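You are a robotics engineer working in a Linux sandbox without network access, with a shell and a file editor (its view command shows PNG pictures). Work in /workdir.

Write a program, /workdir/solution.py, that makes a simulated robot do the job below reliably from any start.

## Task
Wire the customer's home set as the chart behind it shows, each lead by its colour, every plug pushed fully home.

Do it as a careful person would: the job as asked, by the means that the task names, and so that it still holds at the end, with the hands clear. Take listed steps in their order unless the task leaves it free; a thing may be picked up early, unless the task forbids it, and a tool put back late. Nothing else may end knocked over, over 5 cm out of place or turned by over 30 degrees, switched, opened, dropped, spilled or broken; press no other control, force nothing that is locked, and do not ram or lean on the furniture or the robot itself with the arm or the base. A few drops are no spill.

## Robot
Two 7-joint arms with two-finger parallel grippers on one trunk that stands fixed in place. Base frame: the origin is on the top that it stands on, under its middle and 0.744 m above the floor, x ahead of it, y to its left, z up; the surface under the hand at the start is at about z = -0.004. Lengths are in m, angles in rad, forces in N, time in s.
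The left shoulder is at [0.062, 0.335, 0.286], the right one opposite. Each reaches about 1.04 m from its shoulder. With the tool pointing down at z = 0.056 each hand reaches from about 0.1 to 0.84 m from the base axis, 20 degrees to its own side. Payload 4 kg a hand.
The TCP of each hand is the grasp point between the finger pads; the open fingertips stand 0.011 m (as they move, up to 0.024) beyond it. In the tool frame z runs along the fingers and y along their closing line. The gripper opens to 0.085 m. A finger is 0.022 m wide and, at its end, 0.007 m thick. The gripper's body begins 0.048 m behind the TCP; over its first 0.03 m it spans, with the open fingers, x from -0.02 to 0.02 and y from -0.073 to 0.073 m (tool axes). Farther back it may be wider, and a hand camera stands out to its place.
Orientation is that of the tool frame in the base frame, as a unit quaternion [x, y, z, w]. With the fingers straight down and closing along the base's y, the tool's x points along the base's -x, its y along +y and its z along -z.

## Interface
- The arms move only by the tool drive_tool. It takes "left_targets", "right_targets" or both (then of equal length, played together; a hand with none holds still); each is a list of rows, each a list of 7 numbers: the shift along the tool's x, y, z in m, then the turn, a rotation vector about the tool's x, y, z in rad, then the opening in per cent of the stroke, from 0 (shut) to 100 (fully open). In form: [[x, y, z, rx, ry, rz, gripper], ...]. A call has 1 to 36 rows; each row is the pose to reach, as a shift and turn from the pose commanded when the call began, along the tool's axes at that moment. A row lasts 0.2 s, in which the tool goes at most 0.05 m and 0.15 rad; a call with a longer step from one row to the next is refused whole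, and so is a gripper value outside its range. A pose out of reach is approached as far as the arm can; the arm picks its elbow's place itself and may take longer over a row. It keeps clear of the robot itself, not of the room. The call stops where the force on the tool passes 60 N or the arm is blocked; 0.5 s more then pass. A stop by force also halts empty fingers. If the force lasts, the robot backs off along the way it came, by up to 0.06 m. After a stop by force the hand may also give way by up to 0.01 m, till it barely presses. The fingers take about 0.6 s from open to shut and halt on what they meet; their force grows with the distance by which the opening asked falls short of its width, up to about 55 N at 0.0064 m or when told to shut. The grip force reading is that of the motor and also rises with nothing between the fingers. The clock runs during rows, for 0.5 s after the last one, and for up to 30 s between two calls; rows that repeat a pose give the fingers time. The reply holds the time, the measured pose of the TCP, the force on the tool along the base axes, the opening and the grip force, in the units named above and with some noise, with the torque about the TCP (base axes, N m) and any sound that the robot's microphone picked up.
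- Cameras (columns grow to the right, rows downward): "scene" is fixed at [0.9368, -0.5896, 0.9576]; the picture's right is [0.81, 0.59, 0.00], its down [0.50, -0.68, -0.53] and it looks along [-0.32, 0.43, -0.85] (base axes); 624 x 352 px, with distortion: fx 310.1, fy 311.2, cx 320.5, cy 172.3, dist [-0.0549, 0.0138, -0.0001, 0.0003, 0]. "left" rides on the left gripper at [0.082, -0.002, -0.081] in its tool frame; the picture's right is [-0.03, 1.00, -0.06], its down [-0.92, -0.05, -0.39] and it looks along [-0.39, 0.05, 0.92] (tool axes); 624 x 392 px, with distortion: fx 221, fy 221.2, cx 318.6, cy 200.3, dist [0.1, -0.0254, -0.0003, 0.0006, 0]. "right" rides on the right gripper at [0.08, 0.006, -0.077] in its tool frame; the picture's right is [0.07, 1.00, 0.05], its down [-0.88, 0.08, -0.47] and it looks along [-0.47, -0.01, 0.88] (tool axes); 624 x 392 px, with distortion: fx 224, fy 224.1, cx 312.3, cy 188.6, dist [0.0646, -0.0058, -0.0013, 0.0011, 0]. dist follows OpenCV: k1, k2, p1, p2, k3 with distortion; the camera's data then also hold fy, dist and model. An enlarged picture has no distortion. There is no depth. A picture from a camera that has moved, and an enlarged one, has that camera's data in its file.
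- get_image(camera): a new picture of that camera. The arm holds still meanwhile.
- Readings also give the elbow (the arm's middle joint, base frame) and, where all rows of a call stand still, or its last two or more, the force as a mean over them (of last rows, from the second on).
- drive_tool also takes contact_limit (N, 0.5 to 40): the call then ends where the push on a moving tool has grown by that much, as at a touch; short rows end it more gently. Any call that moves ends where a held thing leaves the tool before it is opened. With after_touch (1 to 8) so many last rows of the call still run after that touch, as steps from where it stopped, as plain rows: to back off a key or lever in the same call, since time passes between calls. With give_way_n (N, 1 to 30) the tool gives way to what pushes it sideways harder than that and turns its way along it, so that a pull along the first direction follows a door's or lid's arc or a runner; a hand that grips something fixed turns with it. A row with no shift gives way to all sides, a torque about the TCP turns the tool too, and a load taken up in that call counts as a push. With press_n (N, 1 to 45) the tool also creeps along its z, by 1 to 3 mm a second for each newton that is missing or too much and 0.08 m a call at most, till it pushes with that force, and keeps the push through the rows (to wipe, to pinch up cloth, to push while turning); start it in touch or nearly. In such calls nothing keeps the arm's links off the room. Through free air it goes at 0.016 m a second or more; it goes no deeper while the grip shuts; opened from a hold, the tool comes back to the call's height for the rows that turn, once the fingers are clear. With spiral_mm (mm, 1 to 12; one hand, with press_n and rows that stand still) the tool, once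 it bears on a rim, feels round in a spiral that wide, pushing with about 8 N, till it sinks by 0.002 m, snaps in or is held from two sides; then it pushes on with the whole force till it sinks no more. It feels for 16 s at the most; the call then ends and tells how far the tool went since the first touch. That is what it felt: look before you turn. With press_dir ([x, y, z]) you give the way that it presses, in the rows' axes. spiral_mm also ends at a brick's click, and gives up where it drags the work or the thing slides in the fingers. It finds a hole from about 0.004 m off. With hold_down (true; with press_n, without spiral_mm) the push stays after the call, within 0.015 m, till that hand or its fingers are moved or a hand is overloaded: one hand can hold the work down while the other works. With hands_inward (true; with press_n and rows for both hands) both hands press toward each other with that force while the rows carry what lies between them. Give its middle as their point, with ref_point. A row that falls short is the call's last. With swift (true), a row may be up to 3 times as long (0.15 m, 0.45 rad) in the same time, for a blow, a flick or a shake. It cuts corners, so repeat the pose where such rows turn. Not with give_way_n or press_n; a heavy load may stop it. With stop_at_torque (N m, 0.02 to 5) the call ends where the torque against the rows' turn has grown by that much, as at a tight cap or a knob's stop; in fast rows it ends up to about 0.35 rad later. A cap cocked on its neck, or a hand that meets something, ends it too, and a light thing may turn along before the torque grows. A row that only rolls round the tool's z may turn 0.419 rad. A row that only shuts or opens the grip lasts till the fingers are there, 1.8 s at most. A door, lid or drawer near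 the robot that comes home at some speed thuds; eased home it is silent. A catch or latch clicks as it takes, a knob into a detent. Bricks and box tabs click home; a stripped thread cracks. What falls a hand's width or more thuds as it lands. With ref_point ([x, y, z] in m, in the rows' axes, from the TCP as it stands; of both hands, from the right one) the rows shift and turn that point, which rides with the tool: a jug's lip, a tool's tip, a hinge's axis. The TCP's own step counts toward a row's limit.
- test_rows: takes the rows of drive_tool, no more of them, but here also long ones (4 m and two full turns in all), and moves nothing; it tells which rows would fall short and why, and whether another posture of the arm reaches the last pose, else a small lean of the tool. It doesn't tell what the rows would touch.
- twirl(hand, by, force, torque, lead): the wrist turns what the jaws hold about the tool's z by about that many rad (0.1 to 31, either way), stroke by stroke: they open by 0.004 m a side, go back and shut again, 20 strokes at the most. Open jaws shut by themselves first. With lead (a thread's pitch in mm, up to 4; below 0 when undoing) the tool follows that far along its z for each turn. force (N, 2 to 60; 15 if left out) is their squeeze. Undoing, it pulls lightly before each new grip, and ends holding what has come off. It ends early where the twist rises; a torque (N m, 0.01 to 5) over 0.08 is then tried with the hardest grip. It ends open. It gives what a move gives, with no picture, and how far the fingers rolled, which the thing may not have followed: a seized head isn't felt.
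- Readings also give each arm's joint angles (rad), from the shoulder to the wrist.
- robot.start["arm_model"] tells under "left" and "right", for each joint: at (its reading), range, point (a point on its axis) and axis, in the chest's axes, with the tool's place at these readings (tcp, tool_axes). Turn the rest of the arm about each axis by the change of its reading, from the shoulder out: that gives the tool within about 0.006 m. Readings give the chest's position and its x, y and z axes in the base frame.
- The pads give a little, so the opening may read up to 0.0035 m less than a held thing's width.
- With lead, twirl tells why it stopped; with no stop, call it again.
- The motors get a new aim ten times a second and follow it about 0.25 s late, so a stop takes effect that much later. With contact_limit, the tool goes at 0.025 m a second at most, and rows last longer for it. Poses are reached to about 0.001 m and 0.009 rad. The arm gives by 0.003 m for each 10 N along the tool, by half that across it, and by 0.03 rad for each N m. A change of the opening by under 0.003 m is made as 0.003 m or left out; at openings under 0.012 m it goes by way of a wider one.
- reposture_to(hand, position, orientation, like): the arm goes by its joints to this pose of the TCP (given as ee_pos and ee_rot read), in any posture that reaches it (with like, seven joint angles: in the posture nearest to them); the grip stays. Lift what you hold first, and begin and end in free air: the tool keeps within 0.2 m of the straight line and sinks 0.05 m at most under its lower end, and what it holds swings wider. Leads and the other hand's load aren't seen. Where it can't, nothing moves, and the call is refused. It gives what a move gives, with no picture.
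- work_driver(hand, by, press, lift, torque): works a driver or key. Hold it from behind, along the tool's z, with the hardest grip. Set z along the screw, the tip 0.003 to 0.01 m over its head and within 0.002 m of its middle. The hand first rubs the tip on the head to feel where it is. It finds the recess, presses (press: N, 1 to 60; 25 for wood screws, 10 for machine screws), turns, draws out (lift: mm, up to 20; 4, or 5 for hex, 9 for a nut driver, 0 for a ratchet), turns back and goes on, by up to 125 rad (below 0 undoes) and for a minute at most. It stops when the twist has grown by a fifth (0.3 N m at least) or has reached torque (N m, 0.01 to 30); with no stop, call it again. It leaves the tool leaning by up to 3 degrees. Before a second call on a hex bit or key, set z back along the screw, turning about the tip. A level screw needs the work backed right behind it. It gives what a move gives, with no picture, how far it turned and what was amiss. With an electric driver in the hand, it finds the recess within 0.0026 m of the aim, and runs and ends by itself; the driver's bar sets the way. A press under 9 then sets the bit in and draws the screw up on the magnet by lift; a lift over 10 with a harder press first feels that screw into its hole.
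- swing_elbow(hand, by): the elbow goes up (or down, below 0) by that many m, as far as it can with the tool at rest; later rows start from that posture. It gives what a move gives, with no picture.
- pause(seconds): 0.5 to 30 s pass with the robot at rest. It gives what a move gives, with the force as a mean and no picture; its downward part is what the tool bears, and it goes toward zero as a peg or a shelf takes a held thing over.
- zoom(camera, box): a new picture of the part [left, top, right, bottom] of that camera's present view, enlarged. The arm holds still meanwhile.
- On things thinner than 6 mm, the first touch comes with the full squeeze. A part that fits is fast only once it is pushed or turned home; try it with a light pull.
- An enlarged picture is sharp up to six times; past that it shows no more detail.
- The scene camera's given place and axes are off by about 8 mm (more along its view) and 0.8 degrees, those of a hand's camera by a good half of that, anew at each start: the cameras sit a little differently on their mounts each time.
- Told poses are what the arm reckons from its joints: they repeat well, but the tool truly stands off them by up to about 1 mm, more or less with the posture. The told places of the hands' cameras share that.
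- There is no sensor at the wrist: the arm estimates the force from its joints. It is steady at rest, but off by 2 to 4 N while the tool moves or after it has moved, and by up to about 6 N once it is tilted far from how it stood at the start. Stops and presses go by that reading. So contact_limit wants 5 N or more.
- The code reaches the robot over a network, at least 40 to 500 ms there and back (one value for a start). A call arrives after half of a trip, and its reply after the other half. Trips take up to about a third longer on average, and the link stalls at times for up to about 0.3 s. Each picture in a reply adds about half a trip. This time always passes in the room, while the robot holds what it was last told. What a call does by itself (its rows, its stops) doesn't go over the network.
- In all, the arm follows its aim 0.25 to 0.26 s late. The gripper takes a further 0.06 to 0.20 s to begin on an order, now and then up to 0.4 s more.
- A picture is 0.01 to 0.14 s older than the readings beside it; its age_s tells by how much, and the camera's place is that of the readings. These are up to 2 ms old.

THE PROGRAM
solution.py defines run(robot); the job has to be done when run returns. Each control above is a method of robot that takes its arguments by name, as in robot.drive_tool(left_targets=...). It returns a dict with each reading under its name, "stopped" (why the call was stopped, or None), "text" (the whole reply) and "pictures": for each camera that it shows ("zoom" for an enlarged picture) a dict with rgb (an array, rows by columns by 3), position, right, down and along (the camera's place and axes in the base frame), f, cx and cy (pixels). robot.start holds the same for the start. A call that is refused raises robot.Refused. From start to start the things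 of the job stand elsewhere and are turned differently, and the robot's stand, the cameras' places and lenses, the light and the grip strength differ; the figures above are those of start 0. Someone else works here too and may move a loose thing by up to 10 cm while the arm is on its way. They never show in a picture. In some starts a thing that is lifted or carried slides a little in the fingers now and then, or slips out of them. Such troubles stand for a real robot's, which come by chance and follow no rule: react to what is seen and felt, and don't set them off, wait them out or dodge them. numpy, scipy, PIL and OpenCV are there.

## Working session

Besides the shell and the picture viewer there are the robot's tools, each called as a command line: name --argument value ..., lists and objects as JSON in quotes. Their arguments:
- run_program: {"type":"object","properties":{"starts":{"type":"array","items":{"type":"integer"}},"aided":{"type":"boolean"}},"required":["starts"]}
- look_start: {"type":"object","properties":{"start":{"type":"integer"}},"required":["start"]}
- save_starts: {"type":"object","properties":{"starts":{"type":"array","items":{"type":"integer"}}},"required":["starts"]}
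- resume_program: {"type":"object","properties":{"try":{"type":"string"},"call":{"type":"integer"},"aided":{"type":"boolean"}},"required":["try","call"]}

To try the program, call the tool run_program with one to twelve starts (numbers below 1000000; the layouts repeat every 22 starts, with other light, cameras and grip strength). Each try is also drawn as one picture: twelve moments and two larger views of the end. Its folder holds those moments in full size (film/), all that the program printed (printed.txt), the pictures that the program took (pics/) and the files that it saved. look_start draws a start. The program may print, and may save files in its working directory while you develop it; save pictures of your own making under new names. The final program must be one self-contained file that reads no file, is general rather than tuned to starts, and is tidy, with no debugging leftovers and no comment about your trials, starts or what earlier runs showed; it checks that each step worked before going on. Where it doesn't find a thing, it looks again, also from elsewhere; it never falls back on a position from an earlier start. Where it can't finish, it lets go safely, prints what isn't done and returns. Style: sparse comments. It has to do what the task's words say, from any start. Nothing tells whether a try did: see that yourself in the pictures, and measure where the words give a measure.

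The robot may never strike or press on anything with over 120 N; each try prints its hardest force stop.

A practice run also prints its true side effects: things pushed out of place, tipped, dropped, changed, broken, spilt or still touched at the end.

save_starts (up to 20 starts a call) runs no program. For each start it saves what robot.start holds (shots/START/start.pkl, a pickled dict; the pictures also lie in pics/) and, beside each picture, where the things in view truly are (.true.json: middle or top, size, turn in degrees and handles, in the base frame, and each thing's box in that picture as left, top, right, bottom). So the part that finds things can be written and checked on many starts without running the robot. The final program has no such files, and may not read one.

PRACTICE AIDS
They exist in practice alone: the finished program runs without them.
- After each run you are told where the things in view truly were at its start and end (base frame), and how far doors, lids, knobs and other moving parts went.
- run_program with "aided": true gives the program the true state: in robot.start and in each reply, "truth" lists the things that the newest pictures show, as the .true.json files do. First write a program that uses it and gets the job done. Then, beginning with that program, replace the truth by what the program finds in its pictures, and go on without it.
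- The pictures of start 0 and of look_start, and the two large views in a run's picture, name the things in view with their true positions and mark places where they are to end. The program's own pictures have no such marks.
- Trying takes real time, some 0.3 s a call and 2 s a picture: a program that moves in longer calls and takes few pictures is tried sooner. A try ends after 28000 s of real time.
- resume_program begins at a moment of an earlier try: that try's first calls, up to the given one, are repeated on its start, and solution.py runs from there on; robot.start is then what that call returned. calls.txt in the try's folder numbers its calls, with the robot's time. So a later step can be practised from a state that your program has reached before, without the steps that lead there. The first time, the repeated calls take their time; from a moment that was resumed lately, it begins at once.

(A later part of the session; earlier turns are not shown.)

```bash
cd /workdir && sed -n 262,372p src/j_job.py
```

```text
        places = np.unique(places)
        for arm in self.arms:
            served = arm.serves(bench.spot(places).T)
            nearer = dummies(places + 0.015j * arm.side)
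            leaning = hands_on(nearer, [bench.heading] * len(places), 0.4, arm.bearing(bench.spot(places)))
            takes.append(served & (self.handiness(arm, dummies(places)) > 4))
            lays.append(takes[-1] | served & (arm.slack(leaning) > 0))
        return places, np.array(takes), np.array(lays)

    def choose(self):
        """The next move: the socket whose plug it is, the arm, the plug's next place, and whether it goes in."""
        bench, sockets, (spare, takes, lays) = self.bench, self.bench.sockets, self.spare
        plugs = [self.loose.get(socket) or bench.seated(socket) for socket in sockets]
        places = np.r_[bench.place(np.array([plug.middle for plug in [*plugs, *map(bench.seated, sockets)]])), spare]
        fills = np.array([[socket in arm.sockets for socket in sockets] for arm in self.arms])
        now = np.array([self.handiness(arm, plugs, own) for arm, own in zip(self.arms, fills)])
        loose, tries, doubts = np.transpose([(socket in self.loose, self.tries[socket], self.doubt(plug))
                                             for socket, plug in zip(sockets, plugs)])
        states = np.c_[np.diag(np.where(loose, now.max(0) > 4, PLUGGED)), PLUGGED * np.eye(len(sockets), dtype=int),
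                       fills.T @ takes]
        remote = (now.max(0) < np.where(doubts, 4, 1.8)) & (places.real[:len(plugs)] > 0.09)
        now = np.where(now >= np.minimum(now.max(0) - 0.2, 1.8), now, -9)
        takes, lays = (np.c_[now > -9, fills, reached] for reached in (takes, lays))
        self.agenda = Agenda(sockets, self.floor, places, states, takes.T @ lays, remote, 0.15 * tries ** 2)
        plan = self.agenda.plan(np.minimum(0.1 * (doubts + tries) + [0.5 * (not plug.score) for plug in plugs], 0.9))
        number, goal = plan[0]
        note("plan", plan=[(n, places[g], states[n, g] == PLUGGED) for n, g in plan], cost=self.agenda.cost, covers=self.floor.covers, links=self.floor.links, remote=remote)
        worth = now[:, number] + 5 * lays[:, goal] + self.chance.uniform(0, 2 * doubts[number], 2)
        worth -= [99 * (not arm.serves(plugs[number].middle, 0.03)) for arm in self.arms]
        return sockets[number], self.arms[np.argmax(worth)], places[goal], states[number, goal] == PLUGGED

    def far_mate(self, socket):
        """The plug at the lead's other end, if that lies out of reach."""
        mate = self.agenda.mates[self.bench.sockets.index(socket)]
        return self.loose.get(self.bench.sockets[mate]) if self.agenda.remote[mate] else None

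    def plan_grasp(self, arm, socket, plug, spot, views, plugging=False):
        """The best grasp within reach near a spot; a square one only if it can go on to the socket."""
        others = [other for other in [*self.loose.values(), *self.bench.plugged()]
                  if np.linalg.norm(other.middle - plug.middle) > (0.01 if other.score else 0.03)]
        relief = Relief(self.bench, spot, plug, views, others)
        note("inspected", plug=plug, others=others, table=self.bench.table, spot=spot)
        doubt = self.doubt(plug) + self.tries[socket] // 3
        sites = [*cable_sites(relief, spot), *(plug_sites(plug) if np.allclose(spot, plug.tail) else ())]
        grasps = list(possible_grasps(plug, sites, relief, lambda: self.chance.uniform(0, 0.8 * min(doubt, 3))))
        grasps = ([g for g in grasps if g.square and plugging]
                  + [replace(g, square=False, cost=g.cost + 1.5 / (1 + doubt)) for g in grasps])
        grasps.sort(key=lambda grasp: grasp.cost)
        for first in range(0, len(grasps), 80):
            batch = grasps[first:first + 80]
            slack = arm.slack([grasp.pose for grasp in batch])
            for i in np.argsort([grasp.cost for grasp in batch] - 50 * slack.clip(0, 0.005)):
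                grasp = batch[i]
                if (slack[i] > 0 and self.bench.clears([grasp.pose], grasp.opening)[0]
                        and arm.spans(grasp.pose, shifted(grasp.pose, HOVER * UP))
                        and (not grasp.square or self.can_insert(arm, [grasp], socket)[0])):
                    return grasp
        raise OutOfReach("the fingers cannot get at it")

    def plan_haul(self, socket, plug):
        """An arm and a grasp on the nearest free stretch of the cable of a plug that cannot be taken itself."""
        points = self.floor.strands[socket][13:-18]
        headings = np.arctan2(*np.gradient(points, axis=0).T[1::-1])
        stand_ins = [self.bench.lying(plug.colour, *where) for where in zip(points, headings)]
        reach = np.array([self.handiness(arm, stand_ins, False) for arm in self.arms])
        costs = np.interp(STRIDE * np.arange(len(points)), (0, 0.12, 0.3), (0, 0.12, 1))
        costs += 0.04 * self.floor.crowding(plug.colour, self.bench.place(points))
        costs += np.interp(reach.max(0), (0, 0.5, 1.2, 2.2), (2, 1.2, 0.2, 0))
        best = np.argmin(costs + [0.3 * self.doubt(stand_in, self.hauls) for stand_in in stand_ins])
        self.hauls.append(stand_ins[best])
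        arm, spot = self.arms[np.argmax(reach[:, best])], points[best]
        note("haul", spot=spot, distance=0.03 + STRIDE * best)
        return arm, self.plan_grasp(arm, socket, plug, spot, self.close_views(arm, spot))

    def resting_pose(self, arm, grasp, socket, place):
        """The hand's pose for laying a plug down near a place, free and handy for plugging in."""
        bench, plug, agenda = self.bench, grasp.plug, self.agenda
        number, tip = bench.sockets.index(socket), grasp.tip
        mate = agenda.places[agenda.mates[number]]
        along, trail = bench.local(tip)[1], np.linalg.norm((plug.middle - tip)[:2])
        hauling = trail > 0.065
        if hauling:
            trail = max(trail, STRIDE * np.linalg.norm(self.floor.strands[socket] - tip, axis=1).argmin() - 0.03)
        lanes = np.arange(min(along, place.imag) - 0.12, max(along, place.imag) + 0.13, 0.01)
        spots = grid(bench.point(0, 0), bench.normal, np.arange(0.04, 0.17, 0.015), bench.along, lanes).reshape(-1, 3)
        toppling = plug.on_side and grasp.width > 2 * CABLE
        swing = wrap(bench.heading - plug.heading)
        stances = [*itertools.product((0, swing / 2, 0.9 * swing), (0.1, 0.22, 0.4), [bench.heading]),
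                   *itertools.product([0.9 * swing], (0.3, 0.37, 0.42), [arm.bearing(bench.spot(place))])]
        if toppling:
            stances += itertools.product((swing - 1.5, swing + 1.5), (0.6, 0.7, 0.8), [bench.heading])
        poses, goals, costs = [], [], []
        for swing, *lean in stances:
            heading = np.clip(grasp.pose[5] + swing, -WIDEST_TURN, WIDEST_TURN)
            held = replace(grasp, pose=hand_pose(np.zeros(3), heading, *lean))
            axes, laid = axes_of(held.pose), grasp.plug_at(held.pose)
            lowest = min(max(laid.lowest, held.tip[2] - 0.012), (hand_points(round(grasp.width + 0.008, 3)) @ axes[2]).min())
            for spot in spots:
                if hauling:
                    behind = (plug.middle + 0.25 * (spot - tip) - spot) * (1 - UP)
                    dragged = spot + unit(behind) * min(np.linalg.norm(behind), trail)
                    goals.append(bench.lying(plug.colour, dragged, np.arctan2(-behind[1], -behind[0])))
                    pull = np.linalg.norm((plug.middle - spot)[:2]) - trail
                    cost = 30 * max(np.linalg.norm(spot - tip) - 0.09, 0) + 40 * max(0.05 - pull, 0)
                else:
                    goals.append(bench.lying(plug.colour, spot + laid.middle - held.tip, laid.heading))
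                    cost = 0.3 * abs(laid.state[4]) + (20 if toppling else 0.8) * abs(np.sin(laid.state[5]))
                    cost += over(0.025, np.linalg.norm(goals[-1].middle - plug.middle), 0.02)
                taut = abs(bench.place(spot) - mate) + trail - 0.33
                poses.append(shifted(held.pose, spot - held.tip * (1 - UP) + (0.001 - lowest) * UP))
                costs.append(cost + 30 * max(taut, 0) + 0.8 * (1 - np.cos(goals[-1].heading - bench.heading)))
```

```bash
cd /workdir && cat t60.py; cat lg.py; cat devlog.py; python t60.py 026:138:13,20 | tail -90
```

```text
from t17 import *
for R,i in items(sys.argv[1:]):
    a=R.att[i]; j=job(R); b=R.bench; print(R.line(i))
    seen=False
    for w,r in a['ev']:
        if w=='grasp': seen=True
        if not seen: continue
        if w=='call':
            h=r['kw'].get('hand') or ('left' if 'left_targets' in r['kw'] else 'right'); A=Arm(None,h,r); A.wall=R.wall
            print('  ',r['n'],r['name'][:5],h[0],np.round(1000*np.array(b.local(A.pose[:3]))),np.round(A.pose[3:],2),'room %.1f best %.1f'%(1000*A.room(A.joints[None])[0],1000*A.postures(A.pose[None])[1].max()),np.round(A.joints,2),r[h+'_force'],str(r['stopped'])[:30])
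        elif w!='view': print('  ',w)
        if w=='trouble': break
import pickle,cv2,numpy as np,glob
def read(d):
    f=open(d+'/log.pkl','rb'); out=[]
    while True:
        try: n,kw,r=pickle.load(f)
        except Exception: return out
        for p in r.get('pictures',{}).values(): p['rgb']=cv2.imdecode(np.frombuffer(p['rgb'],np.uint8),1)
        out.append((n,kw,r))
def extra(r): return [l for l in r.get('text','').split('\n') if not l.startswith(('left_','right_','clock','chest')) and 'joints allow' not in l]


# ---- development wrapper
import pickle, traceback, time as _time
np.set_printoptions(precision=4, suppress=True, linewidth=200)
cv2.setNumThreads(1)
def _plain(v):
    if isinstance(v, (list, tuple)): return [_plain(x) for x in v]
    if isinstance(v, dict): return {k: _plain(x) for k, x in v.items()}
    if isinstance(v, (Plug, Grasp, Bench, Wall, Socket)): return {'__c': type(v).__name__, **_plain(vars(v))}
    if isinstance(v, Exception): return '' if isinstance(v, Trouble) else repr(v) + str([(f.name, f.lineno) for f in traceback.extract_tb(v.__traceback__)[1:]])
    return v
def note(what, **kw):
    pickle.dump(('note', what, dict(_plain(kw), cpu=_time.process_time())), _Rec.f); _Rec.f.flush()
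class _Rec:
    def __init__(s, r):
        s.r = r; s.start = r.start; s.Refused = r.Refused; _Rec.f = open('log.pkl', 'wb'); s.n = 0; s.truth = None
        s.save('start', {}, r.start)
    def save(s, name, kw, rep):
        rep = dict(rep, n=s.n); rep['pictures'] = {k: dict(p, rgb=cv2.imencode('.jpg', p['rgb'], [cv2.IMWRITE_JPEG_QUALITY, 95, cv2.IMWRITE_JPEG_SAMPLING_FACTOR, cv2.IMWRITE_JPEG_SAMPLING_FACTOR_444])[1].tobytes()) for k, p in rep.get('pictures', {}).items()}
        pickle.dump((name, kw, rep), s.f); s.f.flush(); s.truth = rep.get('truth')
    def __getattr__(s, name):
        def call(**kw):
            s.n += 1
            try: rep = getattr(s.r, name)(**kw)
            except s.Refused as e:
                s.save(name, kw, {'refused': str(e)}); raise
            s.save(name, kw, rep); return rep
        return call
_run = run
def run(robot):
    try: _run(_Rec(robot))
    except Exception as e: print('CRASH', repr(e), [(f.name, f.lineno) for f in traceback.extract_tb(e.__traceback__)[1:]])
13 n540 l yellow(99,569|-39) s0.9>9 i0.9 z7 SQ c0.1 t0.26 SNAG w13.5 seat0.7[-0.2,-0.2] !! the left arm cannot get there over the partition
   grasp
   549 drive l [100. 568.  89.] [-0.17 -0.21 -0.69] room 19.3 best 28.7 [-0.21  0.86 -0.12  1.31 -0.02  0.72  0.43] [0.6, 0.0, -1.6] None
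   550 repos l [100. 568.  89.] [-0.17 -0.21 -0.69] room 19.5 best 28.7 [-0.28  0.86  0.02  1.32 -0.18  0.73  0.54] [0.1, 0.6, -1.9] None
   551 repos l [100. 568.  89.] [-0.17 -0.2  -0.69] room 20.4 best 28.7 [-0.39  0.86  0.22  1.32 -0.4   0.76  0.69] [0.0, 0.3, -1.5] None
   552 repos l [100. 568.  89.] [-0.17 -0.21 -0.69] room 21.6 best 28.7 [-0.46  0.87  0.37  1.33 -0.56  0.8   0.79] [-0.2, 0.2, -1.8] None
   hover
   554 drive l [101. 569.  45.] [-0.17 -0.2  -0.69] room 18.9 best 21.4 [-0.44  0.94  0.32  1.35 -0.58  0.71  0.82] [0.4, 0.1, 0.2] None
   555 drive l [101. 568.  28.] [-0.16 -0.2  -0.68] room 12.5 best 13.3 [-0.44  0.97  0.32  1.35 -0.58  0.69  0.82] [0.3, -0.6, 0.2] None
   556 drive l [101. 568.  28.] [-0.16 -0.2  -0.68] room 12.5 best 13.4 [-0.44  0.97  0.32  1.35 -0.58  0.69  0.82] [0.5, -0.6, 0.3] None
   grip
   goal
   557 drive l [101. 568.  81.] [-0.16 -0.2  -0.68] room 21.5 best 28.5 [-0.47  0.89  0.37  1.32 -0.56  0.8   0.78] [1.6, 0.4, -1.8] None
   558 repos l [101. 569.  81.] [-0.16 -0.2  -0.68] room 23.2 best 28.5 [-0.55  0.92  0.54  1.33 -0.73  0.85  0.89] [0.6, 0.0, -0.9] None
   559 repos l [101. 568.  81.] [-0.16 -0.2  -0.68] room 24.9 best 28.5 [-0.61  0.95  0.67  1.33 -0.85  0.91  0.96] [0.9, -0.7, -1.1] None
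   560 repos l [101. 568.  81.] [-0.16 -0.2  -0.68] room 27.1 best 28.5 [-0.68  0.99  0.82  1.33 -0.99  0.98  1.03] [0.7, -0.5, -1.6] None
   561 drive l [119. 573.  80.] [-0.05 -0.6  -1.22] room 4.5 best 10.4 [-0.73  0.87  0.57  1.68 -1.22  0.23  1.9 ] [-0.3, -0.6, -0.6] None
   562 repos l [119. 573.  80.] [-0.05 -0.6  -1.22] room 5.0 best 10.4 [-0.75  0.87  0.6   1.68 -1.25  0.25  1.92] [-0.7, -0.8, -0.8] None
   563 repos l [119. 573.  80.] [-0.05 -0.6  -1.22] room 7.2 best 10.4 [-0.81  0.91  0.71  1.69 -1.36  0.32  1.99] [-0.5, -0.4, -1.1] None
   564 drive l [120. 572.  81.] [-0.05 -0.63 -1.27] room 4.7 best 10.8 [-0.78  0.89  0.64  1.71 -1.45  0.24  2.14] [-0.8, 0.2, -1.5] None
   565 repos l [120. 572.  80.] [-0.05 -0.63 -1.27] room 6.1 best 10.8 [-0.82  0.91  0.71  1.71 -1.49  0.28  2.15] [-0.4, 0.1, -1.7] None
   566 drive l [123. 574.  81.] [-0.02 -0.7  -1.36] room 5.8 best 12.7 [-0.89  0.95  0.78  1.75 -1.85  0.27  2.55] [-0.2, 0.4, -2.6] None
   snag
   snag
   567 drive l [101. 569.  81.] [-0.16 -0.2  -0.68] room 28.6 best 28.6 [-0.71  1.02  0.91  1.34 -1.06  1.03  1.07] [1.7, 0.3, -0.7] None
   568 drive l [102. 568.  29.] [-0.16 -0.2  -0.68] room 7.4 best 13.5 [-0.7   1.09  0.86  1.36 -1.13  0.95  1.13] [0.7, -1.0, 0.7] None
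   569 drive l [102. 568.  29.] [-0.16 -0.2  -0.68] room 7.4 best 13.6 [-0.7   1.09  0.86  1.36 -1.13  0.95  1.12] [0.6, -1.0, 0.8] None
   570 drive l [102. 569.  95.] [-0.16 -0.2  -0.68] room 29.6 best 29.1 [-0.72  1.01  0.94  1.32 -1.06  1.07  1.06] [1.0, -0.3, -1.7] None
   trouble
20 n802 r red(65,319|2) s0.9>5 i1.0 z7 SQ c0.0 t0.08 SNAG w13.5 !! the right arm cannot get there over the partition
   grasp
   811 drive r [ 67. 319.  88.] [ 0.01 -0.08  0.05] room 28.1 best 29.9 [ 0.61  0.92 -0.55  1.24  0.49  1.02 -0.04] [-2.5, 0.5, -0.6] None
   hover
   813 drive r [ 68. 319.  45.] [ 0.   -0.07  0.05] room 19.1 best 19.3 [ 0.6   1.   -0.54  1.25  0.53  0.96 -0.06] [-1.3, 0.6, 0.9] None
   814 drive r [ 68. 319.  27.] [ 0.   -0.08  0.06] room 13.3 best 13.4 [ 0.6   1.02 -0.53  1.27  0.54  0.91 -0.06] [-2.0, 1.6, 1.0] None
   815 drive r [ 68. 319.  27.] [ 0.   -0.08  0.06] room 13.6 best 13.6 [ 0.6   1.02 -0.53  1.27  0.54  0.91 -0.06] [-2.4, 1.5, 2.1] None
   grip
   goal
   816 drive r [ 68. 319.  80.] [ 0.   -0.08  0.06] room 27.9 best 29.6 [ 0.61  0.94 -0.55  1.24  0.5   1.01 -0.04] [-1.7, 1.3, 0.7] None
   817 repos r [ 67. 319.  80.] [ 0.   -0.08  0.06] room 29.6 best 29.6 [ 0.69  0.98 -0.73  1.25  0.66  1.07 -0.13] [-2.9, 0.8, 0.1] None
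   818 drive r [111. 326.  81.] [ 0.   -0.6  -1.07] room 7.0 best 10.4 [ 0.89  0.93 -0.77  1.68  1.24  0.31  0.46] [-1.0, 0.1, 0.3] None
   819 drive r [115. 328.  80.] [ 0.   -0.65 -1.17] room 4.5 best 5.6 [ 0.87  0.92 -0.72  1.7   1.37  0.23  0.44] [0.2, 0.8, -0.9] None
   820 repos r [115. 328.  80.] [ 0.   -0.65 -1.18] room 5.6 best 5.7 [ 0.9   0.94 -0.76  1.7   1.42  0.27  0.42] [-0.4, 0.7, 0.0] None
   821 drive r [118. 327.  82.] [ 0.   -0.68 -1.23] room 3.1 best 4.8 [ 0.87  0.92 -0.69  1.72  1.58  0.18  0.28] [-1.1, 0.2, 0.3] None
   822 repos r [117. 328.  81.] [ 0.   -0.68 -1.22] room 3.7 best 4.8 [ 0.88  0.92 -0.72  1.72  1.59  0.2   0.28] [-2.4, 0.1, -0.1] None
   823 drive r [120. 327.  81.] [ 0.   -0.7  -1.29] room 2.9 best 4.4 [ 0.87  0.92 -0.7   1.73  1.71  0.18  0.22] [-1.5, -1.2, -2.0] None
   snag
   824 drive r [122. 328.  81.] [ 0.   -0.72 -1.34] room -0.5 best 7.4 [ 0.92  0.96 -0.76  1.74  1.89  0.22  0.13] [-1.7, -1.2, -0.6] None
   825 repos r [122. 328.  82.] [ 0.   -0.72 -1.34] room 0.9 best 7.3 [ 0.83  0.9  -0.61  1.74  2.12  0.11 -0.17] [-1.1, 0.9, 0.0] None
   826 drive r [124. 329.  81.] [-0.   -0.75 -1.39] room 2.4 best 11.1 [ 0.88  0.94 -0.69  1.75  2.2   0.16 -0.15] [-1.1, -0.6, -0.1] None
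   snag
   827 drive r [124. 329.  81.] [-0.   -0.75 -1.39] room 2.4 best 11.2 [ 0.88  0.94 -0.69  1.75  2.2   0.16 -0.15] [-1.1, -0.5, -0.1] None
   trouble
```

```bash
cd /workdir && cat src/f_plug.py src/e_socket.py
```

```text
# Plugs. A plug's origin is the middle of its body's front; its x runs back towards the cable.

@dataclass(frozen=True)
class Kind:
    socket: str
    body: tuple
    nose: tuple
    boot: float = 0.009

    @functools.cache
    def parts(self):
        """Point clouds whose hulls are the body, the boot and the nose."""
        ring = np.array([(0, np.cos(a), np.sin(a)) for a in (np.arange(16) + 0.5) * np.pi / 8])

        def section(x, width, height, rounding):
            if self.socket == "round":
                width, rounding = height, height / 2
            return [x, 0, 0] + ring * rounding + np.sign(ring) * ([0, width / 2, height / 2] - np.r_[rounding])

        (length, width, height), (reach, *nose) = self.body, self.nose
        cut = 0.0003 if self.socket == "round" else 0.0008
        body = [section(x, width - less, height - less, 0.0012)
                for x, less in ((0, 2 * cut), (cut, 0), (length - cut, 0), (length, 2 * cut))]
        boot = [section(length + x, d, d, d / 2) for x, d in ((0, 0.0088), (self.boot, 0.0057))]
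        tip = [section(x, nose[0], nose[1] - less, 0.0002)
               for x, less in ((0, 0), (0.002 - reach, 0), (-reach, 0.003))]
        return np.vstack(body), np.vstack(boot), np.vstack(tip)


NETWORK = Kind("square", (0.027, 0.0146, 0.0128), (0.0115, 0.0115, 0.008))
KINDS = {"black": Kind("round", (0.027, 0.0115, 0.0115), (0.009, 0.005, 0.005)),
         "white": Kind("flat", (0.027, 0.0202, 0.0116), (0.009, 0.0135, 0.005)),
         "green": NETWORK, "blue": NETWORK, "red": NETWORK, "yellow": NETWORK}


@dataclass(eq=False)
class Plug:
    colour: str
    state: np.ndarray  # x, y, z, heading, pitch, roll, scale
    score: float = 0.0

    @property
    def kind(self):
        return KINDS[self.colour]

    @property
    def heading(self):
        return wrap(self.state[3])

    @property
    def axes(self):
        return Rotation.from_euler("ZYX", self.state[3:6]).as_matrix()

    @property
    def middle(self):
        return self.place([self.kind.body[0] / 2, 0, 0])

    @property
    def tail(self):
        return self.place([self.kind.body[0] + self.kind.boot, 0, 0])

    @property
    def on_side(self):
        return np.cos(2 * self.state[5]) < 0

    @property
    def lowest(self):
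        return self.place(np.vstack(self.kind.parts()))[:, 2].min()

    def place(self, points):
        return self.state[:3] + self.state[6] * np.asarray(points) @ self.axes.T

    def flipped(self):
        return Plug(self.colour, np.r_[self.place([self.kind.body[0], 0, 0]), self.heading + np.pi, 0, 0, 1])

    def turned(self, pitch, roll):
        plug = Plug(self.colour, np.r_[self.state[:4], pitch, roll, 1])
        plug.state[:3] += self.middle - plug.middle
        return plug

    def settle(self, table, eye):
        """Lays a plug that was seen all but on the table right on it."""
        self.state[5] = wrap(2 * self.state[5]) / 2 * (self.kind.socket != "round")
        self.state[4:6] *= np.abs(self.state[4:6]) > (0.06, 0.1)
        if self.lowest - table < 0.0025:
            ray = self.middle - eye
            self.state[:3] -= ray * (self.lowest - table) / ray[2]

    def mask(self, view, grow=0.0):
        mask = np.zeros(view.rgb.shape[:2], np.uint8)
        for part in self.kind.parts():
            outline = cv2.convexHull(np.int32(np.round(view.project(self.place(part)))))
            cv2.fillConvexPoly(mask, outline, 1)
        pixels = int(grow * view.f / np.linalg.norm(self.middle - view.eye))
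        return cv2.dilate(mask, cv2.getStructuringElement(cv2.MORPH_ELLIPSE, (2 * pixels + 1,) * 2)) > 0


def over(values, limit, softness):
    return np.clip((values - limit) / softness + 0.5, 0, 1)


def tint(difference):
    """Lightness, hue in degrees and strength of a difference of log colours."""
    red, green, blue = np.moveaxis(difference, -1, 0)
    a, b = (red - green) / np.sqrt(2), (red + green - 2 * blue) / np.sqrt(6)
    return (red + green + blue) / 3, np.degrees(np.arctan2(b, a)), np.hypot(a, b)


def colour_cast(views, bench):
    """The log colour of white to a camera, judged by the lightest of the devices' tops."""
    patch = grid(0.022 * UP, bench.normal, np.arange(-0.02, -0.005, 0.001), bench.along, np.arange(-0.012, 0.012, 0.001))
    tops = np.vstack([socket.centre + patch for socket in bench.sockets])
    seen = np.vstack([view.sample(tops, view.unhidden()).reshape(-1, 3) for view in views])
    lightest = np.log(seen[seen.sum(1) >= np.nanpercentile(seen.sum(1), 80)] + 10)
    return np.median(lightest - lightest[:, 1:2], 0)


def colour_maps(view, bench):
    """For each lead's colour, how much each pixel shows it, judged against the table nearby."""
    if view.colours is None:
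        height, width = view.rgb.shape[:2]
        ground, hidden = view.ground(bench.table), view.hand_mask()
        depth = (ground - view.eye) @ view.axes[:, 2]
        bare = bench.holds(ground) & ~hidden
        bare = bare if bare.sum() > 500 else ~hidden
        table = np.where(bare[..., None], view.rgb, np.median(view.rgb[bare], 0)).astype(np.uint8)
        shrink = min(31 * np.median(depth) / (0.08 * view.f), 1.0)
        table = cv2.resize(table, None, fx=shrink, fy=shrink, interpolation=cv2.INTER_NEAREST)
        table = cv2.medianBlur(cv2.copyMakeBorder(table, *[15] * 4, cv2.BORDER_REFLECT), 31)
        table = np.log(cv2.resize(np.float32(table[15:-15, 15:-15]), (width, height)) + 10) - view.cast
        smooth = np.log(cv2.GaussianBlur(np.float32(view.rgb), (0, 0), 0.7) + 10) - view.cast
        light, hue, strength = tint(smooth - table)
        vivid, warm = strength + 0.25 * np.minimum(light, 0), strength * np.cos(np.radians(hue - 35))
        _, own_hue, own_strength = tint(smooth)
        reddish = over(57 + 10 * np.minimum(own_strength, 1), own_hue, 6)
        # Strong light washes out the leads as it does the table.
        contrast = np.interp(np.exp(table.mean(2)), (200, 248), (1, 0.22))
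        yellow = np.array([1, 1, -2]) / np.sqrt(6)
        sallow = over(smooth @ yellow + 0.25 * np.clip(light + 0.15, -0.6, 0),
                      np.clip(-0.8 * table @ yellow, 0.03 + 0.02 * contrast, 0.11), 0.03)
        neutral = warm / tint(table)[2].clip(0.1, 0.25)

        def band(low, high, least):
            return over(hue, low, 6) * over(high, hue, 6) * over(vivid / (0.55 + 0.45 * contrast), least, least / 2)

        maps = {"red": band(-10, 66, 0.34) * reddish, "green": band(89, 175, 0.13), "blue": band(-150, -80, 0.14),
                "yellow": band(40, 89, 0.1 - 0.3 * np.clip(light, -0.3, 0)) * sallow * (1 - reddish)}
        plain = np.clip(1 - sum(maps.values()), 0, 1)
        maps["black"] = plain * over(0.5 * neutral - light, 0.75, 0.3) * over(-light, 0.25, 0.2)
        sheen = np.maximum(light, light / contrast)
        maps["white"] = plain * over(warm / contrast + 0.4 * sheen, 0.085, 0.06) * over(light, -0.2, 0.2)
        maps["glare"] = plain * over(sheen, 0.08, 0.06)
        view.colours = {colour: np.float32(np.where(hidden, np.nan, shown)) for colour, shown in maps.items()}
    return view.colours


CELL = 0.0015


def plug_template(kind, heading):
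    offsets = CELL * np.mgrid[-24:25, -24:25]
    x = offsets[0] * np.cos(heading) + offsets[1] * np.sin(heading)
    y = np.abs(offsets[1] * np.cos(heading) - offsets[0] * np.sin(heading))
    end, side = kind.body[0] / 2, kind.body[1] / 2
    zones = [(0.8, -end, end, -1, side), (0.2, end, end + 0.016, -1, 0.002),
             (-0.3, end + 0.002, end + 0.014, 0.005, side + 0.004),
             (-0.3, -end - 0.02, -end - 0.001, -1, 0.004), (-0.25, -end, end, side + 0.002, side + 0.007)]
    template = 0
    for weight, x0, x1, y0, y1 in zones:
        zone = over(x, x0, CELL) * over(x1, x, CELL) * over(y, y0, CELL) * over(y1, y, CELL)
        template = template + weight * zone / zone.sum()
    return np.float32(template)


def guess_plugs(views, bench, colour, plans):
    """Rough poses of the loose plugs of a colour on a stack of level grids, best first."""
    shown = []
    for view in views:
        image = colour_maps(view, bench)[colour].copy()
        for plug in bench.plugged():
            image[plug.mask(view, 0.003)] = 0
        shown.append([view.sample(plan, image) for plan in plans])
    shown = (np.nansum(shown, 0) / np.maximum(np.isfinite(shown).sum(0), len(views) * 0.67).round()) ** len(views)
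    shown = np.float32(shown * bench.holds(plans, 0.003))
    if shown.sum() < 30:
        return []
    headings = np.radians(np.arange(-180, 180, 10))
    templates = [plug_template(KINDS[colour], heading) for heading in headings]
    scores = np.array([[cv2.filter2D(layer, -1, template, borderType=cv2.BORDER_CONSTANT) for layer in shown]
                       for template in templates]) * bench.holds(plans)
    best = scores == ndimage.maximum_filter(scores, (7, 5, 5, 5), mode=("wrap", *3 * ["constant"]))
    guesses = []
    for k, *at in sorted(np.argwhere(best & (scores > 0.5 - 0.08 * len(views))), key=lambda at: -scores[tuple(at)]):
        guesses.append(bench.lying(colour, plans[tuple(at)], bench.heading + headings[k]))
        guesses[-1].state[2] = plans[tuple(at)][2]
    return guesses


def find_plugs(view, bench, colour):
    """The plugs of a colour that a picture shows lying on the table, best first."""
    plan = grid(bench.point(0, bench.local(view.eye)[1], KINDS[colour].body[2] / 2), bench.normal,
                np.arange(-0.045, 0.31, CELL), bench.along, np.arange(-0.3, 0.3, CELL))
    return distinct([fit_plug(guess, [view], bench, LYING) for guess in guess_plugs([view], bench, colour, plan[None])[:8]])


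def locate_plug(rough, views, bench):
    """The exact pose of a plug in close views, at whatever height and on whichever side it rests."""
    span = np.arange(-0.075, 0.075, CELL)
    plans = np.array([grid(rough.middle + rise * UP, bench.normal, span, bench.along, span)
                      for rise in np.arange(0, 0.045, 0.004)])

    def near(plug):
        rise = plug.middle[2] - rough.middle[2]
        return np.linalg.norm((plug.middle - rough.middle)[:2]) < (0.011 if rough.score else 0.05) + 0.6 * rise

    def best(guesses, leeway):
        fits = [fit_plug(guess, views, bench, leeway) for guess in guesses]
        return max(fits, key=lambda plug: plug.score * (plug.lowest > bench.table - 0.005))

    plug = best([rough, rough.flipped(), *[*filter(near, guess_plugs(views, bench, rough.colour, plans))][:4]], ANYHOW)
    rolls = (0,) if plug.kind.socket == "round" else (0, -0.8, 0.8, np.pi / 2)
    tumbled = best([plug.turned(0, roll) for roll in rolls] + [plug.turned(-0.4, 0), plug.turned(0.4, 0)], TUMBLED)
    return tumbled if tumbled.score > 1.08 * plug.score else plug


def distinct(plugs):
    kept = []
    for plug in sorted(plugs, key=lambda plug: -plug.score):
        if plug.score > LEAST_SCORE and all(np.linalg.norm(plug.middle - other.middle) > 0.0105
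                                            for other in kept):
            kept.append(plug)
    return kept


def outline(plug, view):
    """Points on a plug's outline in its own axes, their normals in the picture, and their part."""
    parts = plug.kind.parts()
    pixels = [np.float32(view.project(plug.place(part))) for part in parts]
    rims = [cv2.convexHull(p, returnPoints=False)[:, 0] for p in pixels]
    from_behind = (view.eye - plug.state[:3]) @ plug.axes[:, 0] > -0.01
    spacing = max(0.0009 * view.f / np.linalg.norm(plug.middle - view.eye), 1.0)
    found = []
    for number, covers in enumerate(([1] if from_behind else [1, 2], [0], [0])):
        loop = np.r_[rims[number], rims[number][0]]
        sides = np.diff(pixels[number][loop], axis=0)
        run = np.r_[0, np.cumsum(np.linalg.norm(sides, axis=1))]
        at = np.arange(0, run[-1], spacing)
        points = np.transpose([np.interp(at, run, c) for c in parts[number][loop].T])
        normals = unit(sides)[np.searchsorted(run, at, "right") - 1, ::-1] * [1, -1]
        seen = np.ones(len(at), bool)
        for other in covers:
            rim = pixels[other][rims[other]]
            outward = unit(np.roll(rim, -1, 0) - rim)[:, ::-1] * [1, -1]
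            beyond = view.project(plug.place(points)) @ outward.T - (rim * outward).sum(1)
            seen &= beyond.max(1) > spacing
        found.append((points[seen], normals[seen], np.full(seen.sum(), number)))
    return [np.concatenate(column) for column in zip(*found)]


def edge_evidence(plug, view, bench, offsets):
    """How much the picture looks like the plug's edge at these offsets from its outline."""
    points, normals, part = outline(plug, view)
    pixels = view.project(plug.place(points))
    per_metre = view.f / ((plug.middle - view.eye) @ view.axes[:, 2])
    lines = np.float32(pixels[:, None] + normals[:, None] * offsets[:, None] * per_metre)
    shown, rgb = (cv2.remap(image, lines, None, cv2.INTER_LINEAR, borderValue=(np.nan,) * 4)
                  for image in (colour_maps(view, bench)[plug.colour], view.unhidden()))

    def step(values, blur):
        sigma = max(blur, 0.8 / per_metre) / (offsets[1] - offsets[0])
        slope = ndimage.gaussian_filter1d(values, sigma, 1, order=1, mode="nearest", truncate=2.5)
        return np.nan_to_num(2.5 * sigma * slope)

    contrast = np.linalg.norm(step(np.sqrt(rgb / 255), 0.00015), axis=2)
    contrast /= contrast + 0.06
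    falls = np.clip(-step(shown, 0.0004), -0.3, 1)
    evidence = np.where(part[:, None] < 2, contrast * (0.6 + falls), 0.8 * contrast)
    nudged = [view.project(Plug(plug.colour, plug.state + d).place(points)) for d in 1e-5 * np.eye(7)]
    motion = ((nudged - pixels) * normals).sum(2).T / (1e-5 * per_metre)
    seen = np.isfinite(shown[:, len(offsets) // 2])
    return evidence[seen], motion[seen]


LYING = (0.01, 0.01, 0.0002, 0.3, 0.01, 0.01, 0.02)
ANYHOW = (0.01, 0.01, 0.002, 0.3, 0.08, 0.15, 0.03)
TUMBLED = (0.01, 0.01, 0.005, 0.3, 0.3, 0.5, 0.02)
GUIDED = (0.004, 0.002, 0.0002, 0.03, 0.01, 0.01, 0.005)
LEAST_SCORE = 0.4


def fit_plug(plug, views, bench, leeway, reach=0.004):
    """Moves a plug's model onto its outline in the pictures, and scores the match."""
    start, plug = plug.state, Plug(plug.colour, plug.state.copy())
    stiffness = np.diag(1 / np.square(leeway))
    for spread in np.geomspace(reach / 2, 0.00025, 6):
        offsets = np.arange(-1, 1.01, 0.04) * (0.001 + 2 * spread)
        evidence, motion = map(np.vstack, zip(*(edge_evidence(plug, v, bench, offsets) for v in views)))
        if len(evidence) < 10:
            return plug
        change = np.zeros(7)
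        for _ in range(6):
            near = np.exp(-0.5 * ((offsets - (motion @ change)[:, None]) / spread) ** 2)
            votes = evidence ** 4 * near / (near.sum(1, keepdims=True) + 1e-9)
            total = votes.sum(1) + 1e-12
            weights = total / (total + 0.02) / (0.0006 + spread) ** 2
            pull = motion.T @ (weights * (votes @ offsets) / total) + stiffness @ (start - plug.state)
            change = np.linalg.solve(motion.T * weights @ motion + stiffness, pull)
        plug.state += change
    length, width, _ = plug.kind.body
    inside = plug.place(grid(0, np.eye(3)[0], np.linspace(0.1, 0.9, 12) * length,
                             np.eye(3)[1], np.linspace(-0.38, 0.38, 6) * width))
    filled, glare = (np.array([view.sample(inside, colour_maps(view, bench)[colour]) for view in views])
                     for colour in (plug.colour, "glare"))
    filled = np.maximum(filled, 0.6 * glare)
    plug.score = (evidence * near).max(1).mean() * np.nansum(filled) / max(np.isfinite(filled).sum(), 36)
    return plug


# Sockets

SOCKET_HEIGHT, DEVICE_HEIGHT = 0.033, 0.058
AERIAL_SETBACK, AERIAL_HEIGHT = 0.065, 0.19
COUNTER = 0.19  # room between the first socket and the counter beside the table
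SOCKET_SIZES = {"square": (0.013, 0.0093), "round": (0.0057, 0.0057), "flat": (0.015, 0.005)}


@dataclass(eq=False)
class Socket:
    shape: str
    centre: np.ndarray
    colour: str = ""
    filled: bool = False
    home: bool = False
    tugged: bool = False
    gap: float = 0.0
    pushes: int = 0


def socket_blobs(view, middle, heading):
    """Dark blobs of a socket's shape on the upright plane through a point: (shape, place)."""
    pixel = 0.00025
    plane = grid(middle, UP, np.arange(-0.03, 0.03, pixel),
                 level(heading + np.pi / 2), np.arange(-0.1, 0.1, pixel))
    grey = np.nan_to_num(view.sample(plane, view.unhidden()).mean(2))
    hits = []
    for threshold in range(12, 240, 4):
        count, labels, stats, centres = cv2.connectedComponentsWithStats(np.uint8(grey < threshold))
        for i in np.flatnonzero((stats[:, 4] > 300) & (stats[:, 4] < 3000)):
            size = np.sqrt(12 * np.var(np.nonzero(labels == i), axis=1))[::-1]
            for shape, wanted in SOCKET_SIZES.items():
                if np.abs(size * pixel - wanted).max() < 0.0012 and stats[i, 4] > 0.95 * size.prod():
                    hits.append((shape, centres[i]))
    blobs = []
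    while hits:
        same = [np.linalg.norm(centre - hits[0][1]) < 12 for _, centre in hits]
        shapes, centres = map(np.array, zip(*itertools.compress(hits, same)))
        shape = max(SOCKET_SIZES, key=list(shapes).count)
        column, row = pixel * np.median(centres[shapes == shape], 0)
        if sum(same) >= 2:
            blobs.append((shape, plane[0, 0] + row * UP + column * level(heading + np.pi / 2)))
        hits = list(itertools.compress(hits, np.logical_not(same)))
    return blobs


def locate_sockets(sightings, bench):
    """Crosses the rays to the blobs; keeps what stands at a socket's height, in the row's order."""
    rays = []
    for view, shape, place in sightings:
        ray = unit(place - view.eye)
        place = on_level(view.eye, place, bench.table + SOCKET_HEIGHT)
        rays.append((view.eye, shape, place, np.eye(3) - np.outer(ray, ray)))
    crossings = []
    while rays:
        same = [r[1] == rays[0][1] and np.linalg.norm(r[2] - rays[0][2]) < 0.008 for r in rays]
        eyes, shapes, _, across = zip(*itertools.compress(rays, same))
        rays = list(itertools.compress(rays, np.logical_not(same)))
        if np.linalg.eigvalsh(sum(across))[0] > 0.01:
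            centre = np.linalg.solve(sum(across), sum(m @ eye for m, eye in zip(across, eyes)))
            if abs(centre[2] - bench.table - SOCKET_HEIGHT) < 0.008:
                crossings.append((shapes[0], centre, np.mean(eyes, 0)))
    heights = [centre[2] for _, centre, _ in crossings]
    sockets = [Socket(shape, on_level(eye, centre, np.median(heights))) for shape, centre, eye in crossings]
    fronts = [socket.centre @ bench.normal for socket in sockets]
    sockets = [socket for socket, front in zip(sockets, fronts) if abs(front - np.median(fronts)) < 0.004]
    return sorted(sockets, key=lambda socket: socket.centre @ bench.along)


class Bench:
    """The table in front of the row of devices."""

    def __init__(self, wall, cloud):
        self.heading, self.normal, self.along = wall.heading, wall.normal, wall.along
        cloud = cloud[(wall.out(cloud) > 0.05) & (wall.out(cloud) < 0.55)]
        self.table = np.median(cloud[np.abs(cloud[:, 2]) < 0.04, 2]) - 0.008
        tops = cloud[(wall.out(cloud) < 0.45) & (np.abs(cloud[:, 2] - self.table - 0.053) < 0.012)]
        if len(tops) < 20:
            raise Trouble("the devices were not found")
        tops = tops[np.abs(tops @ wall.along - np.percentile(tops @ wall.along, [8, 92]).mean()) < 0.5]
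        first, last = np.percentile(tops @ wall.along, [1, 99]) + [0.04, 0]
        self.origin = wall.point(np.percentile(wall.out(tops), 90) + 0.005, first, 0)
        self.length, self.sockets, self.sizes = last - first, [], []

    def align(self, sockets):
        out, along, _ = self.local(np.array([socket.centre for socket in sockets]))
        self.origin = self.point(np.median(out), along[0], -self.table)
        self.length, self.sockets = along[-1] - along[0], sockets
        self.rescale(1.0)

    def rescale(self, size):
        """Takes in a measured size of the set, on which the sockets' height over the table depends."""
        self.sizes.append(size)
        self.table = self.sockets[0].centre[2] - SOCKET_HEIGHT * np.median(self.sizes)

    def point(self, out, along, height=0.0):
        return self.origin + out * self.normal + along * self.along + (self.table + height) * UP

    def local(self, points):
        """Distance from the devices' fronts, from the first socket along the row, and height."""
        offset = points - self.origin
        return offset @ self.normal, offset @ self.along, points[..., 2] - self.table

    def place(self, points):
        out, along, _ = self.local(points)
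        return out + 1j * along

    def spot(self, places, heights=0.0):
        return self.point(*(np.asarray(v)[..., None] for v in (places.real, places.imag, heights)))

    def holds(self, points, margin=0.0):
        out, along, _ = self.local(points)
        beside = np.abs(along - self.length / 2) > self.length / 2 + 0.055
        return (out > -0.04 * beside - margin) & (out < 0.29) & (along > -0.2) & (along < self.length + 0.22 - out / 5)

    def clears(self, poses, opening=0.03):
        """Whether the hand stays off the devices and the counter in these poses."""
        poses = np.array(poses)
        hand = hand_points(round(opening, 3)) @ axes_of(poses).swapaxes(1, 2)
        out, along, height = self.local(poses[:, None, :3] + hand)
        inside = (out < 0.002) & (height < DEVICE_HEIGHT) | (out < -AERIAL_SETBACK) & (height < AERIAL_HEIGHT)
        return ~(inside | (along < -COUNTER)).any(1)

    def seated(self, socket):
        return Plug(socket.colour, np.r_[socket.centre, self.heading, 0, 0, 1])

    def lying(self, colour, middle, heading):
        length, _, height = KINDS[colour].body
        return Plug(colour, np.r_[(middle - level(heading) * length / 2)[:2], self.table + height / 2, heading, 0, 0, 1])

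    def plugged(self):
        return [self.seated(socket) for socket in self.sockets if socket.filled]
```

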